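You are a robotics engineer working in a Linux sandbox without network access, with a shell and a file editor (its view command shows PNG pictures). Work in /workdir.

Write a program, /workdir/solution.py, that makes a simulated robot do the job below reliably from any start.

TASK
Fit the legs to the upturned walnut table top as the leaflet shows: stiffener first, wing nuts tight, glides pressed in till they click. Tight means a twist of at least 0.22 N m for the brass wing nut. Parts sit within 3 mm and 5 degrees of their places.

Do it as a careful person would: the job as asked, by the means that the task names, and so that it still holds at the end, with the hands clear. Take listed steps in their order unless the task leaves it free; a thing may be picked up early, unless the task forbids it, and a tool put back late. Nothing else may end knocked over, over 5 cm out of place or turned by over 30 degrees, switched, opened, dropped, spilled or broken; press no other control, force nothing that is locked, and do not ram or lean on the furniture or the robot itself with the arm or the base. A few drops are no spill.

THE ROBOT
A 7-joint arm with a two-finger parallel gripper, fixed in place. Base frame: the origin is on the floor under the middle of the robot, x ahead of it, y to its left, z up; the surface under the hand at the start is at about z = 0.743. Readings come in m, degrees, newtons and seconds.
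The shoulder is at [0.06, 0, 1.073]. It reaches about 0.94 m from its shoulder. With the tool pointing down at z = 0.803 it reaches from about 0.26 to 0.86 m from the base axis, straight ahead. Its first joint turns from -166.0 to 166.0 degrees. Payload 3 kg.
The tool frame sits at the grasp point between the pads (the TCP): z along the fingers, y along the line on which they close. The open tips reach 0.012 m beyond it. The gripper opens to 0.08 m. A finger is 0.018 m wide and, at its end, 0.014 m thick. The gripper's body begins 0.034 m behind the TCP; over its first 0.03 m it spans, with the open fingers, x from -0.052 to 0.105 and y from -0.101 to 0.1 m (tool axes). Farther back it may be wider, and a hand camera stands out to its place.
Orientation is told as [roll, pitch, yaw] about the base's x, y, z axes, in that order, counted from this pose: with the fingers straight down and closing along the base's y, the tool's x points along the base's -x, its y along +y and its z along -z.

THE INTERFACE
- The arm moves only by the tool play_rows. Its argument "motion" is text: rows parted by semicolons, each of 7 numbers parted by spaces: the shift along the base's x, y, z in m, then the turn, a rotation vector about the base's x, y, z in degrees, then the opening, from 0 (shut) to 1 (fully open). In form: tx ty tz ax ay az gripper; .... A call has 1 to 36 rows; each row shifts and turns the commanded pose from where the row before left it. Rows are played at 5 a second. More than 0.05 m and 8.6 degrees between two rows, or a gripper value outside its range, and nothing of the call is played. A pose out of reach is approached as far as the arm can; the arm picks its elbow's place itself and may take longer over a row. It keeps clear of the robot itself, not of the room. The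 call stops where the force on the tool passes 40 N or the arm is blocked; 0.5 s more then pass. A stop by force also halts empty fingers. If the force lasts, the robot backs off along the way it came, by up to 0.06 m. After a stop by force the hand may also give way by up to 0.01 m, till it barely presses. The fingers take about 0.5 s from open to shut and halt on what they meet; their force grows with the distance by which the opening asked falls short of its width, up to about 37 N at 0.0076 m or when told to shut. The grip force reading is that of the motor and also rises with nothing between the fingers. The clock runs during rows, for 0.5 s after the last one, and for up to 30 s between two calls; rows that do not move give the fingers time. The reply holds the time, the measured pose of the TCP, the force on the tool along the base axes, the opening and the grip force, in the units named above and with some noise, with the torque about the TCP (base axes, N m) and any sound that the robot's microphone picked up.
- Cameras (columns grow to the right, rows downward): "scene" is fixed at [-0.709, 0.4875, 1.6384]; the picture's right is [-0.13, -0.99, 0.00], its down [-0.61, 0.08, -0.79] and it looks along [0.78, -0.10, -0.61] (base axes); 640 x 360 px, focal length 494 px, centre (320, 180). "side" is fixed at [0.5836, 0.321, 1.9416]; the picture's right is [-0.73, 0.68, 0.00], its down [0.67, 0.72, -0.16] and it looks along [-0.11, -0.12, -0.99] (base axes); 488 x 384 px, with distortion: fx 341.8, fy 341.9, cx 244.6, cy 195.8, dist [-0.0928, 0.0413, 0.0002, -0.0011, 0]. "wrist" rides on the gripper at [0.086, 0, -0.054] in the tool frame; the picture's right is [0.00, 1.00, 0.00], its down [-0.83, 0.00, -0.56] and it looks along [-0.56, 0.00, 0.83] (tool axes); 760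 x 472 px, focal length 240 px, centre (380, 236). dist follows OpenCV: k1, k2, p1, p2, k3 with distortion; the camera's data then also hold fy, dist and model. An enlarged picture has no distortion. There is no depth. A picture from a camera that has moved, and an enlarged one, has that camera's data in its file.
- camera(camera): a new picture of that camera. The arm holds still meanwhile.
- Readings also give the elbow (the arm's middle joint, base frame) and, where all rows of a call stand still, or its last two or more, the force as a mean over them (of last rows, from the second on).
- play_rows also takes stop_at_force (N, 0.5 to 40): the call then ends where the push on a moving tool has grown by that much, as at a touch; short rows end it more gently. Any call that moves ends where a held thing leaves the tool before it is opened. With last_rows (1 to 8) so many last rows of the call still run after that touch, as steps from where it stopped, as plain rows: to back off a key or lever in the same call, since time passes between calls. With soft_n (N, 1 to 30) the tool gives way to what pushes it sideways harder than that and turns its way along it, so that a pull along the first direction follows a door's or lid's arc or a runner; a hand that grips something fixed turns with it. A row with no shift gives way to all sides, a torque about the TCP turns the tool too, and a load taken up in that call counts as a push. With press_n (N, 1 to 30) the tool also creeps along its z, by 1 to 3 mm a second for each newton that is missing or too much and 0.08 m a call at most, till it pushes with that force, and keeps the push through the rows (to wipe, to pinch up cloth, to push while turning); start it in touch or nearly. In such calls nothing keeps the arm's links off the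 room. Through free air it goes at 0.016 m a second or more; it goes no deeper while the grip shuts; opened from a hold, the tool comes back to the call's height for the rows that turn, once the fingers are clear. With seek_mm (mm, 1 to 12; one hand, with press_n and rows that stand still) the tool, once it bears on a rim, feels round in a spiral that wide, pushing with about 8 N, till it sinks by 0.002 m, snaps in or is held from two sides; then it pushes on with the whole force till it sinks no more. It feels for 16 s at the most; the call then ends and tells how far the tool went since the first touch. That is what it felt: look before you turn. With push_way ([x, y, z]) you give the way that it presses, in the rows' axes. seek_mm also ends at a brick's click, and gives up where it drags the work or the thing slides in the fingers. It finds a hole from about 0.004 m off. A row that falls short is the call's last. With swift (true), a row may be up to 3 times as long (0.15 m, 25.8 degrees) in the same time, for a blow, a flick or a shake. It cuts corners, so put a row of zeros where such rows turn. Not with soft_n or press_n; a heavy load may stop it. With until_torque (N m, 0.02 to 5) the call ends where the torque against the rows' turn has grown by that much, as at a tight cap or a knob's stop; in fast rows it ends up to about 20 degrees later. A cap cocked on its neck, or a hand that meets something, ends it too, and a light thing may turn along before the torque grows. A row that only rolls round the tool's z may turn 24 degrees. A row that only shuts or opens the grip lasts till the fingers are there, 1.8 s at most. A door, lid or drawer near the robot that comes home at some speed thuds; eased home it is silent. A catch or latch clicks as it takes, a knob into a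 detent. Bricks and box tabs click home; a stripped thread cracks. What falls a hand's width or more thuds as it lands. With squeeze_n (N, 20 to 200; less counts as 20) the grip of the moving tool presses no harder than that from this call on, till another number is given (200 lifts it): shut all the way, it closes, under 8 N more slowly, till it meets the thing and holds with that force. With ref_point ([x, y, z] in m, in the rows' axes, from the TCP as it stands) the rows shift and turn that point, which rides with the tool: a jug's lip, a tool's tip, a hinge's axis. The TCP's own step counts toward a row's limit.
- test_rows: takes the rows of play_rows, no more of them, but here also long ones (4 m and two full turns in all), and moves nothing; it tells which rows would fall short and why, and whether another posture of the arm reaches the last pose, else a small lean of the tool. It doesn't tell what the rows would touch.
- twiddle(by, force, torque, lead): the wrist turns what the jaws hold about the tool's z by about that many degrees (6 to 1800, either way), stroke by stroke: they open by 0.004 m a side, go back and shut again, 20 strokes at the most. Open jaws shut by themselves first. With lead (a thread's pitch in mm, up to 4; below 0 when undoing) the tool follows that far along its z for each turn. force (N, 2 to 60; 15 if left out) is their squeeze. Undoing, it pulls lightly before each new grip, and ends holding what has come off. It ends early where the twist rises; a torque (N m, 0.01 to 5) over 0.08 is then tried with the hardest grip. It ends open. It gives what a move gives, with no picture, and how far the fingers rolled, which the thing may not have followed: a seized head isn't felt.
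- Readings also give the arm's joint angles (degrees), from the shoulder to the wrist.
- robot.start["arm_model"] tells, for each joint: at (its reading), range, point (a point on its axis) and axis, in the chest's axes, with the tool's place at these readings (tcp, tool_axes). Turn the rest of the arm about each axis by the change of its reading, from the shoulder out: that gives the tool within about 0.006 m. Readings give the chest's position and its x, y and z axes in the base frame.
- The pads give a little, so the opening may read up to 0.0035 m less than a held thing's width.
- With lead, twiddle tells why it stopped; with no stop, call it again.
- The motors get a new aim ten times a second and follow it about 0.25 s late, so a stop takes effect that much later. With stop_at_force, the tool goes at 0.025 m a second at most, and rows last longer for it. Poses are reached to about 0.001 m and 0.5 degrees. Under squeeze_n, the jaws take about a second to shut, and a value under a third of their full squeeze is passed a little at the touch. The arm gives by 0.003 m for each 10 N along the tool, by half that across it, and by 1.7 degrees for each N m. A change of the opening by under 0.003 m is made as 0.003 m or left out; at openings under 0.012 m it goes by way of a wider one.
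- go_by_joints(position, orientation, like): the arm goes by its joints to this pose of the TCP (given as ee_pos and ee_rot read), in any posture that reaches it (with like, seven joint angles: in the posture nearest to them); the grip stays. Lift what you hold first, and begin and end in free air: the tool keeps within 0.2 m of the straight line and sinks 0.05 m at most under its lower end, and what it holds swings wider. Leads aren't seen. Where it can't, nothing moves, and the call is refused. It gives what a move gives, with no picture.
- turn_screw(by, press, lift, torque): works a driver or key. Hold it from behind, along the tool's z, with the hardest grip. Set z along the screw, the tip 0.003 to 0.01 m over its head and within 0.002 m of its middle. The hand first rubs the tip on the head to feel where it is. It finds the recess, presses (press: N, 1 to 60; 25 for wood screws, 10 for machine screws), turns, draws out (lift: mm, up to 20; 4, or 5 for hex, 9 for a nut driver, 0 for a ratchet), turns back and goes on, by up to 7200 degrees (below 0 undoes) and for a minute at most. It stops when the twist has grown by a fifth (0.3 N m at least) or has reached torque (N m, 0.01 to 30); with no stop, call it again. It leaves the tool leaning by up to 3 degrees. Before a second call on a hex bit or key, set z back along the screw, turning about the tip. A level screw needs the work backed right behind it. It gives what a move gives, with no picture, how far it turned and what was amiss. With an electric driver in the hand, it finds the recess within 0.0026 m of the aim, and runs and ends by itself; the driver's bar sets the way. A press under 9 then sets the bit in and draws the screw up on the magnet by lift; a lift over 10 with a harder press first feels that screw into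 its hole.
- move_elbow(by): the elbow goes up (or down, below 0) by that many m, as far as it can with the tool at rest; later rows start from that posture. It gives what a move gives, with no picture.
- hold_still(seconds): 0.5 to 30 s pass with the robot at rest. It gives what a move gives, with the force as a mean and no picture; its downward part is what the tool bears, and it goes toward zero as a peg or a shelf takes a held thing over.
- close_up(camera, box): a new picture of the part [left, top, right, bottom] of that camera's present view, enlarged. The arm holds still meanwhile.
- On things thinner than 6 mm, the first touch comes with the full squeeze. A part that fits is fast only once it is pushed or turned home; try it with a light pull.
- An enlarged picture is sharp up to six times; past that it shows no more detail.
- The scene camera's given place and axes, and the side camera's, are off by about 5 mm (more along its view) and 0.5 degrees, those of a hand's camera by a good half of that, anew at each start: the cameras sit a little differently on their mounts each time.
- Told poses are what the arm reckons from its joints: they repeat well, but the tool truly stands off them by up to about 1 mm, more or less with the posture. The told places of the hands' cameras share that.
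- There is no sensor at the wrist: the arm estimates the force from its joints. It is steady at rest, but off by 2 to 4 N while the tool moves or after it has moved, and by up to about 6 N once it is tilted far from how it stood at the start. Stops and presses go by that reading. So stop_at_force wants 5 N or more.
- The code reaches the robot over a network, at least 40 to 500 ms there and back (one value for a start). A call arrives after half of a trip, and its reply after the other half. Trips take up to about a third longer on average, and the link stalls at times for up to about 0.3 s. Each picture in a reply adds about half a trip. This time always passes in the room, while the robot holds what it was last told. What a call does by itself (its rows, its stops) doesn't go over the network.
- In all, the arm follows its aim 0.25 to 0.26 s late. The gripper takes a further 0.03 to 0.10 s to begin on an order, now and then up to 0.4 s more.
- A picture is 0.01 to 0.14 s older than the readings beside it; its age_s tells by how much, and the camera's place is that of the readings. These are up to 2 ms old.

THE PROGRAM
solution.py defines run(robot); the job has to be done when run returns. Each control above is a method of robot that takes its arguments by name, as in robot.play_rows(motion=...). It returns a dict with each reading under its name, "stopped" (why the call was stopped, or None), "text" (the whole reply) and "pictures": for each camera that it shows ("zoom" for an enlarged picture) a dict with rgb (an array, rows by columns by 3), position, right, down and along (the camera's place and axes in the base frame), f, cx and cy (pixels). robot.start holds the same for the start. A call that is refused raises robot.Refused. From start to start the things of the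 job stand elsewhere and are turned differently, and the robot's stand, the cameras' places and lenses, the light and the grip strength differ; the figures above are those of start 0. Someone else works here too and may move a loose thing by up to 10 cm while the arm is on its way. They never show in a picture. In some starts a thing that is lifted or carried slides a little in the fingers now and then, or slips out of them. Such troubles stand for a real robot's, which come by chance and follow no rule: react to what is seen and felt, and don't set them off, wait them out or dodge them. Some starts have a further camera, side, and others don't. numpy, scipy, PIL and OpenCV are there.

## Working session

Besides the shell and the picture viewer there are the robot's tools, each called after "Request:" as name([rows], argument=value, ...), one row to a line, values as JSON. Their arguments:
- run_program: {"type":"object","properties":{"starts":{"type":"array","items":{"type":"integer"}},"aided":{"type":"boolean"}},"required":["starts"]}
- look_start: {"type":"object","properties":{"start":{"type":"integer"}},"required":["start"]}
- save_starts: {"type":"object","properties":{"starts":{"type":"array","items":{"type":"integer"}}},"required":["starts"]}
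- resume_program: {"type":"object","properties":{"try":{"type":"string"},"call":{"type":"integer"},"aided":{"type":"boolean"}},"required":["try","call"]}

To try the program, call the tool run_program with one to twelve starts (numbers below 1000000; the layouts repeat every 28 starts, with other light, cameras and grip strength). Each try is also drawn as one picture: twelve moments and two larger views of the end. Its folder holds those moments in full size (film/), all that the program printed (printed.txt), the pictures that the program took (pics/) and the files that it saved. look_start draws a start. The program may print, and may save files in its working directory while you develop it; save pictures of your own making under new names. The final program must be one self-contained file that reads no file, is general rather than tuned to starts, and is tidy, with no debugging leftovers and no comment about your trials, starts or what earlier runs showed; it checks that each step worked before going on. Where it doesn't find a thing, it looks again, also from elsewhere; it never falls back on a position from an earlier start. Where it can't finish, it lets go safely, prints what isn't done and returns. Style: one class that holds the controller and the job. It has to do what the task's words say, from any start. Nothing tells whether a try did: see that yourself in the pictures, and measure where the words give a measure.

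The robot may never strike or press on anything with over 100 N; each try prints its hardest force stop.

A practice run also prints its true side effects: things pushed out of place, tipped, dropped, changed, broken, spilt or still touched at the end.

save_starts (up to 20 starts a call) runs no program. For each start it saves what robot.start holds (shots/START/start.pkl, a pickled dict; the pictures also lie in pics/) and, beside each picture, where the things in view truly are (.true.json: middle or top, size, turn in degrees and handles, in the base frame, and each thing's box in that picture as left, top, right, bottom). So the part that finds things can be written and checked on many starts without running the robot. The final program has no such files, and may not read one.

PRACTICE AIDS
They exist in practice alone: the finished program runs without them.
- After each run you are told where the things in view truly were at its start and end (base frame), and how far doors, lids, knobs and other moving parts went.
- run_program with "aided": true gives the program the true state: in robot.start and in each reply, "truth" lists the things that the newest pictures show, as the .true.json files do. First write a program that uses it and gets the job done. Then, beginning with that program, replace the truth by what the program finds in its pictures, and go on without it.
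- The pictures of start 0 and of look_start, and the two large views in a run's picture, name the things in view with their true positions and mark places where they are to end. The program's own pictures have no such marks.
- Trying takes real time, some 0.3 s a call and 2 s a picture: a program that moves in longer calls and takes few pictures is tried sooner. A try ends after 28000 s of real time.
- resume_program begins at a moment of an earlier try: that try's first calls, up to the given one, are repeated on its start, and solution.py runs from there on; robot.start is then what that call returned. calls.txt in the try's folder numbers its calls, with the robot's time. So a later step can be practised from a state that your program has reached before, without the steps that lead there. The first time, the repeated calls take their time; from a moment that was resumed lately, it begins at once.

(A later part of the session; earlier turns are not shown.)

Request:
run_program(starts=[6,7,8,9,10,11,12,13])

```text
start 6: the program ran to its end; ended at 1059 s after 391 calls; force stops 0; side effects: none; picture: runs/053_start6/film.png
truly, at the start (base frame, m): steel stiffener middle [0.364, 0.218, 0.747], turned -45.0 degrees; steel leg frame middle [0.21, 0.576, 0.8], turned -42.0 degrees; steel leg frame middle [0.629, 0.22, 0.8], turned -46.0 degrees; wide washer middle [0.126, 0.599, 0.767], turned -45.0 degrees; wide washer middle [0.169, 0.642, 0.767], turned -45.0 degrees; wide washer middle [0.211, 0.684, 0.767], turned -45.0 degrees; wide washer middle [0.254, 0.726, 0.767], turned -45.0 degrees; brass wing nut middle [0.638, 0.07, 0.75], turned 82.0 degrees; white glide middle [0.122, 0.78, 0.75], turned 24.0 degrees; brass wing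 nut middle [0.696, 0.0, 0.75], turned -103.0 degrees; white glide middle [0.036, 0.719, 0.75], turned 155.0 degrees; brass wing nut middle [0.777, 0.357, 0.75], turned -103.0 degrees; white glide middle [0.35, 0.726, 0.75], turned -137.0 degrees; brass wing nut middle [0.763, 0.255, 0.75], turned -136.0 degrees; white glide middle [0.29, 0.799, 0.75], turned -36.0 degrees; fittings holder middle [0.17, 0.683, 0.753], turned -45.0 degrees
truly, at the end (base frame, m): steel stiffener middle [0.439, 0.41, 0.764], turned -45.0 degrees; steel leg frame middle [0.336, 0.512, 0.831], turned -45.0 degrees; steel leg frame middle [0.612, 0.253, 0.772], turned 133.0 degrees; wide washer middle [0.126, 0.599, 0.767], turned -45.0 degrees; wide washer middle [0.169, 0.642, 0.767], turned -45.0 degrees; wide washer middle [0.211, 0.684, 0.767], turned -45.0 degrees; wide washer middle [0.254, 0.726, 0.767], turned -45.0 degrees; brass wing nut middle [0.638, 0.07, 0.75], turned 82.0 degrees; white glide middle [0.122, 0.78, 0.75], turned 24.0 degrees; brass wing nut middle [0.696, 0.0, 0.75], turned -103.0 degrees; white glide middle [0.036, 0.719, 0.75], turned 155.0 degrees; brass wing nut middle [0.761, 0.394, 0.75], turned -113.0 degrees; white glide middle [0.35, 0.726, 0.75], turned -137.0 degrees; brass wing nut middle [0.763, 0.255, 0.75], turned -136.0 degrees; white glide middle [0.29, 0.799, 0.75], turned -36.0 degrees; walnut table top middle [0.438, 0.41, 0.766], turned -45.0 degrees
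Setback: the part doesn't go into its seat
Setback: the part hasn't stayed where it was set down
Setback: the held part can't be made out
Setback: the part has slipped out of the fingers
Setback: the hand can't get at the frame
Setback: a part is no longer where it was
Setback: a nut had to be pushed
Setback: the hand can't get at the frame
Setback: the hand can't get at the frame
Setback: the hand can't get at the frame
Setback: the hand can't get at the frame
Setback: the hand can't get at the frame
Setback: the hand can't get at the frame
Setback: the hand can't get at the frame
Setback: the hand can't get at the frame
Setback: the hand can't get at the frame
Setback: the hand can't get at the frame
", line 1971, in recover
    if self.setbacks>self.limit: raise SystemError('too many setbacks')
                                 ^^^^^^^^^^^^^^^^^^^^^^^^^^^^^^^^^^^^^^
SystemError: too many setbacks

calls 391 setbacks 17 2373s

start 7: the program ran to its end; ended at 1439 s after 665 calls; force stops 0; side effects: none; picture: runs/053_start7/film.png
truly, at the start (base frame, m): steel stiffener middle [0.723, 0.308, 0.747], turned -43.0 degrees; steel leg frame middle [0.185, 0.61, 0.8], turned -43.0 degrees; steel leg frame middle [0.572, 0.188, 0.8], turned -46.0 degrees; wide washer middle [0.071, 0.602, 0.767], turned -45.0 degrees; wide washer middle [0.114, 0.644, 0.767], turned -45.0 degrees; wide washer middle [0.157, 0.686, 0.767], turned -45.0 degrees; wide washer middle [0.199, 0.728, 0.767], turned -45.0 degrees; brass wing nut middle [0.641, 0.037, 0.75], turned -99.0 degrees; white glide middle [-0.017, 0.756, 0.75], turned -102.0 degrees; brass wing nut middle [0.367, 0.156, 0.75], turned 102.0 degrees; white glide middle [0.002, 0.563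, 0.75], turned 12.0 degrees; brass wing nut middle [0.614, -0.048, 0.75], turned -164.0 degrees; white glide middle [0.053, 0.494, 0.75], turned -51.0 degrees; brass wing nut middle [0.657, 0.168, 0.75], turned -138.0 degrees; white glide middle [0.225, 0.838, 0.75], turned -16.0 degrees; fittings holder middle [0.116, 0.685, 0.753], turned -45.0 degrees
truly, at the end (base frame, m): steel stiffener middle [0.368, 0.41, 0.764], turned -45.0 degrees; steel leg frame middle [0.265, 0.512, 0.831], turned -45.0 degrees; steel leg frame middle [0.469, 0.307, 0.831], turned -45.0 degrees; wide washer middle [0.442, 0.279, 0.776], turned -166.0 degrees; wide washer middle [0.237, 0.484, 0.776], turned -15.0 degrees; wide washer middle [0.293, 0.541, 0.776], turned 76.0 degrees; wide washer middle [0.499, 0.335, 0.776], turned -15.0 degrees; brass wing nut middle [0.442, 0.279, 0.787], turned -134.0 degrees; white glide middle [0.558, 0.396, 0.892], turned -133.0 degrees; brass wing nut middle [0.237, 0.484, 0.787], turned 119.0 degrees; white glide middle [0.176, 0.423, 0.892], turned 12.0 degrees; brass wing nut middle [0.499, 0.336, 0.787], turned -149.0 degrees; white glide middle [0.353, 0.602, 0.892], turned -6.0 degrees; brass wing nut middle [0.294, 0.541, 0.787], turned -150.0 degrees; white glide middle [0.38, 0.218, 0.892], turned 140.0 degrees; walnut table top middle [0.368, 0.41, 0.766], turned -45.0 degrees
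Setback: injected
Setback: a part is no longer where it was
Setback: a part is no longer where it was
Setback: injected
The legs are fitted.
calls 665 setbacks 4 2001s

start 8: the program ran to its end; ended at 1338 s after 689 calls; force stops 0; side effects: none; picture: runs/053_start8/film.png
truly, at the start (base frame, m): steel stiffener middle [0.872, 0.094, 0.747], turned -140.0 degrees; steel leg frame middle [0.32, 0.609, 0.8], turned -44.0 degrees; steel leg frame middle [0.655, 0.184, 0.8], turned -42.0 degrees; wide washer middle [0.161, 0.56, 0.767], turned -45.0 degrees; wide washer middle [0.204, 0.602, 0.767], turned -45.0 degrees; wide washer middle [0.246, 0.645, 0.767], turned -45.0 degrees; wide washer middle [0.289, 0.687, 0.767], turned -45.0 degrees; brass wing nut middle [0.615, 0.048, 0.75], turned 71.0 degrees; white glide middle [0.063, 0.557, 0.75], turned 40.0 degrees; brass wing nut middle [0.69, 0.05, 0.75], turned -36.0 degrees; white glide middle [0.154, 0.785, 0.75], turned -119.0 degrees; brass wing nut middle [0.903, 0.229, 0.75], turned -75.0 degrees; white glide middle [0.211, 0.758, 0.75], turned 86.0 degrees; brass wing nut middle [0.745, -0.076, 0.75], turned 23.0 degrees; white glide middle [0.332, 0.748, 0.75], turned -102.0 degrees; walnut table top middle [0.474, 0.375, 0.766], turned -45.0 degrees
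truly, at the end (base frame, m): steel stiffener middle [0.473, 0.375, 0.764], turned -45.0 degrees; steel leg frame middle [0.371, 0.478, 0.831], turned -45.0 degrees; steel leg frame middle [0.575, 0.272, 0.831], turned -45.0 degrees; wide washer middle [0.548, 0.244, 0.776], turned 0.0 degrees; wide washer middle [0.342, 0.449, 0.776], turned -15.0 degrees; wide washer middle [0.399, 0.505, 0.776], turned -15.0 degrees; wide washer middle [0.604, 0.301, 0.776], turned -30.0 degrees; brass wing nut middle [0.342, 0.449, 0.787], turned 53.0 degrees; white glide middle [0.282, 0.389, 0.892], turned 55.0 degrees; brass wing nut middle [0.399, 0.506, 0.787], turned 148.0 degrees; white glide middle [0.486, 0.182, 0.892], turned -119.0 degrees; brass wing nut middle [0.548, 0.244, 0.787], turned 133.0 degrees; white glide middle [0.664, 0.362, 0.892], turned 111.0 degrees; brass wing nut middle [0.604, 0.301, 0.787], turned 29.0 degrees; white glide middle [0.461, 0.567, 0.892], turned -42.0 degrees; walnut table top middle [0.473, 0.375, 0.766], turned -45.0 degrees
Setback: injected
Setback: injected
The legs are fitted.
calls 689 setbacks 2 1913s

start 9: the program ran to its end; ended at 3166 s after 1512 calls; force stops 0; side effects: tb glide2 on the floor; picture: runs/053_start9/film.png
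truly, at the start (base frame, m): steel stiffener middle [0.569, -0.309, 0.747], turned -2.0 degrees; steel leg frame middle [0.6, 0.292, 0.8], turned -92.0 degrees; steel leg frame middle [0.66, -0.24, 0.8], turned -94.0 degrees; wide washer middle [0.539, 0.402, 0.767], turned -89.0 degrees; wide washer middle [0.599, 0.403, 0.767], turned -89.0 degrees; wide washer middle [0.659, 0.404, 0.767], turned -89.0 degrees; wide washer middle [0.719, 0.405, 0.767], turned -89.0 degrees; brass wing nut middle [0.753, -0.386, 0.75], turned -131.0 degrees; white glide middle [0.432, 0.403, 0.75], turned 158.0 degrees; brass wing nut middle [0.547, -0.381, 0.75], turned 170.0 degrees; white glide middle [0.428, 0.301, 0.75], turned -91.0 degrees; brass wing nut middle [0.664, -0.363, 0.75], turned 105.0 degrees; white glide middle [0.448, 0.53, 0.75], turned -18.0 degrees; brass wing nut middle [0.423, -0.423, 0.75], turned -172.0 degrees; white glide middle [0.855, 0.355, 0.75], turned -73.0 degrees; walnut table top middle [0.6, 0.03, 0.766], turned -90.0 degrees
truly, at the end (base frame, m): steel stiffener middle [0.599, 0.03, 0.764], turned 90.0 degrees; steel leg frame middle [0.599, 0.175, 0.831], turned -90.0 degrees; steel leg frame middle [0.6, -0.115, 0.831], turned -91.0 degrees; wide washer middle [0.559, 0.175, 0.776], turned -60.0 degrees; wide washer middle [0.559, -0.115, 0.776], turned -45.0 degrees; wide washer middle [0.64, 0.175, 0.776], turned 30.0 degrees; wide washer middle [0.639, -0.114, 0.776], turned -119.0 degrees; brass wing nut middle [0.64, 0.175, 0.787], turned -89.0 degrees; white glide middle [0.726, -0.116, 0.892], turned 113.0 degrees; brass wing nut middle [0.639, -0.115, 0.787], turned 179.0 degrees; white glide middle [0.473, 0.175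, 0.892], turned -76.0 degrees; brass wing nut middle [0.56, 0.176, 0.787], turned 178.0 degrees; white glide middle [0.139, -0.537, 0.013], turned 168.0 degrees; brass wing nut middle [0.559, -0.114, 0.787], turned 154.0 degrees; white glide middle [0.725, 0.175, 0.892], turned -179.0 degrees; walnut table top middle [0.599, 0.031, 0.766], turned -90.0 degrees
Setback: a part is no longer where it was
Setback: injected
Setback: the part hasn't stayed where it was set down
Setback: no glide is to be seen
Setback: no glide is to be seen
Setback: no glide is to be seen
Setback: a part is no longer where it was
Setback: injected
Setback: the part can't be taken as it lies
Setback: a glide had to be pushed
Setback: no glide is to be seen
Setback: no glide is to be seen
Setback: no glide is to be seen
Setback: no glide is to be seen
Setback: no glide is to be seen
Setback: no glide is to be seen
Setback: no glide is to be seen
", line 1971, in recover
    if self.setbacks>self.limit: raise SystemError('too many setbacks')
                                 ^^^^^^^^^^^^^^^^^^^^^^^^^^^^^^^^^^^^^^
SystemError: too many setbacks

calls 1512 setbacks 17 4270s

start 10: the program ran to its end; ended at 3036 s after 872 calls; force stops 2, the hardest at 40 N; side effects: none; picture: runs/053_start10/film.png
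truly, at the start (base frame, m): steel stiffener middle [0.553, 0.127, 0.747], turned 44.0 degrees; steel leg frame middle [0.143, 0.552, 0.8], turned -46.0 degrees; steel leg frame middle [0.615, 0.267, 0.8], turned -43.0 degrees; wide washer middle [0.03, 0.561, 0.767], turned -46.0 degrees; wide washer middle [0.073, 0.603, 0.767], turned -46.0 degrees; wide washer middle [0.116, 0.645, 0.767], turned -46.0 degrees; wide washer middle [0.159, 0.686, 0.767], turned -46.0 degrees; brass wing nut middle [0.589, 0.041, 0.75], turned 161.0 degrees; white glide middle [0.04, 0.816, 0.75], turned -112.0 degrees; brass wing nut middle [0.621, 0.123, 0.75], turned 28.0 degrees; white glide middle [-0.027, 0.718, 0.75], turned 70.0 degrees; brass wing nut middle [0.518, -0.008, 0.75], turned 105.0 degrees; white glide middle [0.353, 0.76, 0.75], turned 154.0 degrees; brass wing nut middle [0.713, 0.217, 0.75], turned 64.0 degrees; white glide middle [0.017, 0.437, 0.75], turned 43.0 degrees; walnut table top middle [0.332, 0.375, 0.766], turned -45.0 degrees
truly, at the end (base frame, m): steel stiffener middle [0.332, 0.375, 0.764], turned -45.0 degrees; steel leg frame middle [0.229, 0.477, 0.831], turned -45.0 degrees; steel leg frame middle [0.45, 0.468, 0.777], turned 124.0 degrees; wide washer middle [0.03, 0.561, 0.767], turned -46.0 degrees; wide washer middle [0.073, 0.603, 0.767], turned -46.0 degrees; wide washer middle [0.116, 0.645, 0.767], turned -46.0 degrees; wide washer middle [0.159, 0.686, 0.767], turned -46.0 degrees; brass wing nut middle [0.589, 0.041, 0.75], turned 161.0 degrees; white glide middle [0.04, 0.816, 0.75], turned -112.0 degrees; brass wing nut middle [0.621, 0.123, 0.75], turned 28.0 degrees; white glide middle [-0.027, 0.718, 0.75],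 turned 70.0 degrees; brass wing nut middle [0.518, -0.008, 0.75], turned 105.0 degrees; white glide middle [0.353, 0.76, 0.75], turned 154.0 degrees; brass wing nut middle [0.713, 0.217, 0.75], turned 64.0 degrees; white glide middle [0.017, 0.437, 0.75], turned 43.0 degrees; walnut table top middle [0.332, 0.375, 0.766], turned -45.0 degrees
Setback: the part has slipped out of the fingers
Setback: the part has slipped out of the fingers
Setback: the held part can't be made out
Setback: there is no room to let go of the part as it is held
Setback: the part has slipped out of the fingers
Setback: there is no room to let go of the part as it is held
Setback: the part has slipped out of the fingers
Setback: stopped in row 4: the force on the tool passed its limit at 40 N (the readings are from after the stop); the commanded pose is now the measured one
Setback: there is no room to let go of the part as it is held
Setback: stopped in row 4: the force on the tool passed its limit at 40 N (the readings are from after the stop); the commanded pose is now the measured one
Setback: there is no room to let go of the part as it is held
Setback: the arm has fallen short
Setback: the part isn't in its seat
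Setback: the hand can't get at the frame
Setback: a part is no longer where it was
Setback: a part is no longer where it was
Setback: a part is no longer where it was
", line 1971, in recover
    if self.setbacks>self.limit: raise SystemError('too many setbacks')
                                 ^^^^^^^^^^^^^^^^^^^^^^^^^^^^^^^^^^^^^^
SystemError: too many setbacks

calls 872 setbacks 17 5422s

start 11: the program ran to its end; ended at 2618 s after 1373 calls; force stops 0; side effects: none; picture: runs/053_start11/film.png
truly, at the start (base frame, m): steel stiffener middle [0.691, 0.235, 0.747], turned 45.0 degrees; steel leg frame middle [0.25, 0.686, 0.8], turned -43.0 degrees; steel leg frame middle [0.584, 0.246, 0.8], turned -40.0 degrees; wide washer middle [0.126, 0.666, 0.767], turned -45.0 degrees; wide washer middle [0.168, 0.708, 0.767], turned -45.0 degrees; wide washer middle [0.211, 0.751, 0.767], turned -45.0 degrees; wide washer middle [0.253, 0.793, 0.767], turned -45.0 degrees; brass wing nut middle [0.672, 0.033, 0.75], turned -172.0 degrees; white glide middle [0.297, 0.837, 0.75], turned -138.0 degrees; brass wing nut middle [0.81, 0.235, 0.75], turned 12.0 degrees; white glide middle [0.004, 0.785, 0.75], turned -133.0 degrees; brass wing nut middle [0.791, 0.179, 0.75], turned -70.0 degrees; white glide middle [0.038, 0.641, 0.75], turned 40.0 degrees; brass wing nut middle [0.634, 0.089, 0.75], turned 127.0 degrees; white glide middle [0.062, 0.577, 0.75], turned -178.0 degrees; walnut table top middle [0.439, 0.481, 0.766], turned -45.0 degrees
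truly, at the end (base frame, m): steel stiffener middle [0.462, 0.491, 0.764], turned 143.0 degrees; steel leg frame middle [0.348, 0.579, 0.831], turned -37.0 degrees; steel leg frame middle [0.579, 0.403, 0.831], turned -37.0 degrees; wide washer middle [0.554, 0.37, 0.776], turned -97.0 degrees; wide washer middle [0.323, 0.545, 0.776], turned -7.0 degrees; wide washer middle [0.372, 0.609, 0.776], turned -22.0 degrees; wide washer middle [0.603, 0.434, 0.776], turned -9.0 degrees; brass wing nut middle [0.603, 0.434, 0.787], turned -111.0 degrees; white glide middle [0.424, 0.679, 0.892], turned -86.0 degrees; brass wing nut middle [0.372, 0.609, 0.787], turned 72.0 degrees; white glide middle [0.004, 0.785, 0.75], turned -133.0 degrees; brass wing nut middle [0.554, 0.37, 0.787], turned -114.0 degrees; white glide middle [0.053, 0.642, 0.754], turned 57.0 degrees; brass wing nut middle [0.324, 0.546, 0.787], turned 70.0 degrees; white glide middle [0.271, 0.479, 0.892], turned 174.0 degrees; fittings holder middle [0.17, 0.749, 0.753], turned -45.0 degrees
Setback: injected
Setback: the part can't be taken as it lies
Setback: the held part can't be made out
Setback: the part doesn't go into its seat
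Setback: the part doesn't go into its seat
Setback: the part doesn't go into its seat
Setback: the part doesn't go into its seat
Setback: the part doesn't go into its seat
Setback: the part doesn't go into its seat
Setback: the held part can't be made out
Setback: the held part can't be made out
Setback: the held part can't be made out
Setback: the part hasn't stayed where it was set down
Setback: the fingers haven't got hold of the part
Setback: the part has slipped out of the fingers
Setback: a nut had to be pushed
Setback: injected
", line 1971, in recover
    if self.setbacks>self.limit: raise SystemError('too many setbacks')
                                 ^^^^^^^^^^^^^^^^^^^^^^^^^^^^^^^^^^^^^^
SystemError: too many setbacks

calls 1373 setbacks 17 4085s

start 12: the program ran to its end; ended at 1879 s after 805 calls; force stops 1, the hardest at 40 N; side effects: none; picture: runs/053_start12/film.png
truly, at the start (base frame, m): steel stiffener middle [0.707, -0.323, 0.747], turned 171.0 degrees; steel leg frame middle [0.461, 0.34, 0.8], turned -90.0 degrees; steel leg frame middle [0.5, -0.188, 0.8], turned -88.0 degrees; wide washer middle [0.404, 0.42, 0.767], turned -91.0 degrees; wide washer middle [0.464, 0.419, 0.767], turned -91.0 degrees; wide washer middle [0.524, 0.419, 0.767], turned -91.0 degrees; wide washer middle [0.584, 0.418, 0.767], turned -91.0 degrees; brass wing nut middle [0.521, -0.256, 0.75], turned 54.0 degrees; white glide middle [0.684, 0.572, 0.75], turned -79.0 degrees; brass wing nut middle [0.553, -0.396, 0.75], turned -144.0 degrees; white glide middle [0.678, 0.355, 0.75], turned 16.0 degrees; brass wing nut middle [0.345, -0.282, 0.75], turned 107.0 degrees; white glide middle [0.369, 0.561, 0.75], turned 145.0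 degrees; brass wing nut middle [0.708, -0.116, 0.75], turned 162.0 degrees; white glide middle [0.527, 0.558, 0.75], turned -105.0 degrees; walnut table top middle [0.5, 0.08, 0.766], turned -90.0 degrees
truly, at the end (base frame, m): steel stiffener middle [0.497, 0.074, 0.764], turned -91.0 degrees; steel leg frame middle [0.501, 0.22, 0.831], turned -90.0 degrees; steel leg frame middle [0.493, -0.069, 0.831], turned -91.0 degrees; wide washer middle [0.453, -0.069, 0.776], turned -122.0 degrees; wide washer middle [0.46, 0.221, 0.776], turned -130.0 degrees; wide washer middle [0.54, 0.219, 0.776], turned -118.0 degrees; wide washer middle [0.534, -0.072, 0.776], turned 149.0 degrees; brass wing nut middle [0.54, 0.219, 0.787], turned 80.0 degrees; white glide middle [0.375, 0.221, 0.892], turned 25.0 degrees; brass wing nut middle [0.534, -0.071, 0.787], turned -78.0 degrees; white glide middle [0.367, -0.067, 0.892], turned -160.0 degrees; brass wing nut middle [0.454, -0.07, 0.787], turned -170.0 degrees; white glide middle [0.619, -0.072, 0.892], turned 35.0 degrees; brass wing nut middle [0.46, 0.22, 0.787], turned 166.0 degrees; white glide middle [0.627, 0.219, 0.892], turned -91.0 degrees; walnut table top middle [0.497, 0.075, 0.766], turned -91.0 degrees
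Setback: injected
Setback: stopped in row 3: the held thing left the tool; the commanded pose is now the measured one
Setback: injected
Setback: a part is no longer where it was
Setback: a glide had to be pushed
The legs are fitted.
calls 805 setbacks 5 2773s

start 13: the program ran to its end; ended at 3379 s after 1531 calls; force stops 0; side effects: tb glide1 on the floor; picture: runs/053_start13/film.png
truly, at the start (base frame, m): steel stiffener middle [0.645, 0.127, 0.747], turned 45.0 degrees; steel leg frame middle [0.2, 0.542, 0.8], turned -45.0 degrees; steel leg frame middle [0.696, 0.283, 0.8], turned 136.0 degrees; wide washer middle [0.066, 0.528, 0.767], turned -48.0 degrees; wide washer middle [0.11, 0.567, 0.767], turned -48.0 degrees; wide washer middle [0.155, 0.607, 0.767], turned -48.0 degrees; wide washer middle [0.2, 0.647, 0.767], turned -48.0 degrees; brass wing nut middle [0.641, -0.105, 0.75], turned -83.0 degrees; white glide middle [-0.003, 0.669, 0.75], turned -62.0 degrees; brass wing nut middle [0.488, 0.082, 0.75], turned 21.0 degrees; white glide middle [0.026, 0.461, 0.75], turned 53.0 degrees; brass wing nut middle [0.714, -0.012, 0.75], turned 107.0 degrees; white glide middle [0.346, 0.768, 0.75], turned 82.0 degrees; brass wing nut middle [0.831, 0.172, 0.75], turned 110.0 degrees; white glide middle [-0.073, 0.605, 0.75], turned -15.0 degrees; walnut table top middle [0.368, 0.339, 0.766], turned -45.0 degrees
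truly, at the end (base frame, m): steel stiffener middle [0.368, 0.339, 0.764], turned 135.0 degrees; steel leg frame middle [0.264, 0.441, 0.831], turned -45.0 degrees; steel leg frame middle [0.469, 0.237, 0.831], turned -45.0 degrees; wide washer middle [0.442, 0.208, 0.776], turned -18.0 degrees; wide washer middle [0.237, 0.414, 0.776], turned -3.0 degrees; wide washer middle [0.294, 0.47, 0.776], turned 72.0 degrees; wide washer middle [0.498, 0.265, 0.776], turned -3.0 degrees; brass wing nut middle [0.498, 0.265, 0.787], turned -109.0 degrees; white glide middle [0.558, 0.325, 0.892], turned -77.0 degrees; brass wing nut middle [0.237, 0.414, 0.787], turned -29.0 degrees; white glide middle [0.187, 0.597, 0.01], turned 109.0 degrees; brass wing nut middle [0.442, 0.208, 0.787], turned 55.0 degrees; white glide middle [0.353, 0.531, 0.892], turned 172.0 degrees; brass wing nut middle [0.293, 0.47, 0.787], turned 60.0 degrees; white glide middle [0.176, 0.352, 0.892], turned 1.0 degrees; walnut table top middle [0.368, 0.339, 0.766], turned -45.0 degrees
Setback: injected
Setback: injected
Setback: no glide is to be seen
Setback: no glide is to be seen
Setback: no glide is to be seen
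Setback: no glide is to be seen
Setback: no glide is to be seen
Setback: no glide is to be seen
Setback: no glide is to be seen
Setback: no glide is to be seen
Setback: no glide is to be seen
Setback: no glide is to be seen
Setback: no glide is to be seen
Setback: no glide is to be seen
Setback: no glide is to be seen
Setback: no glide is to be seen
Setback: no glide is to be seen
", line 1971, in recover
    if self.setbacks>self.limit: raise SystemError('too many setbacks')
                                 ^^^^^^^^^^^^^^^^^^^^^^^^^^^^^^^^^^^^^^
SystemError: too many setbacks

calls 1531 setbacks 17 4378s
```

```bash
cd /workdir; ls; wc -l src/*.py; cat final.sh; cat mk.sh; cat sb.sh; cat lg.sh
```

```text
dev.py
devjob.py
final.sh
layouts.pkl
lg.sh
log.txt
mk.sh
mont.py
pics
runs
sb.sh
shots
solution.py
src
start0
  181 src/find.py
  195 src/geo.py
    9 src/head.py
  831 src/job.py
  119 src/parts.py
  423 src/plan.py
   92 src/vis.py
 1850 total
#!/bin/bash
# final, self-contained build
cd /workdir
{ cat src/head.py src/geo.py src/parts.py src/vis.py src/find.py src/plan.py src/job.py; printf '\n\ndef run(robot):\n    TableFitter(robot).work()\n'; } > solution.py
#!/bin/bash
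# mk.sh exp.py : experiment build
cd /workdir; cat src/head.py src/geo.py src/parts.py src/vis.py $(ls src/find.py 2>/dev/null) src/plan.py src/job.py devjob.py $1 > solution.py
#!/bin/bash
# sb.sh run [before] [after] : setbacks with context
grep -v "^$\|test every" /workdir/runs/$1/log.txt | grep -v "injected" | sed 's/ | 2nd.*//; s/shown/sh/; s/  */ /g; s/stopped in row \([0-9]*\): the \([a-z]*\).*asked.*/row \1 \2/; s/check_cargo/cc/; s/refind/rf/' | grep -B${2:-2} -A${3:-0} "SETBACK\|INJECT\|PUSH\|STAGE\|fallen\|Error" | cut -c1-${W:-135}
#!/bin/bash
# lg.sh run [from] [to] : condensed log
awk -v a=${2:-0} -v b=${3:-99999} '($1+0>=a && $1+0<=b)' /workdir/runs/$1/log.txt | grep -v "^  \|^Trace\|^$\| scan \|>> take\|   host \|test every" | sed 's/ | 2nd.*//; s/shown/sh/; s/  */ /g; s/stopped in row \([0-9]*\): the \([a-z]*\).*asked.*pos[a-z ]*/row \1 \2/; s/check_cargo/cc/; s/refind/rf/' | cut -c1-${W:-130}
```

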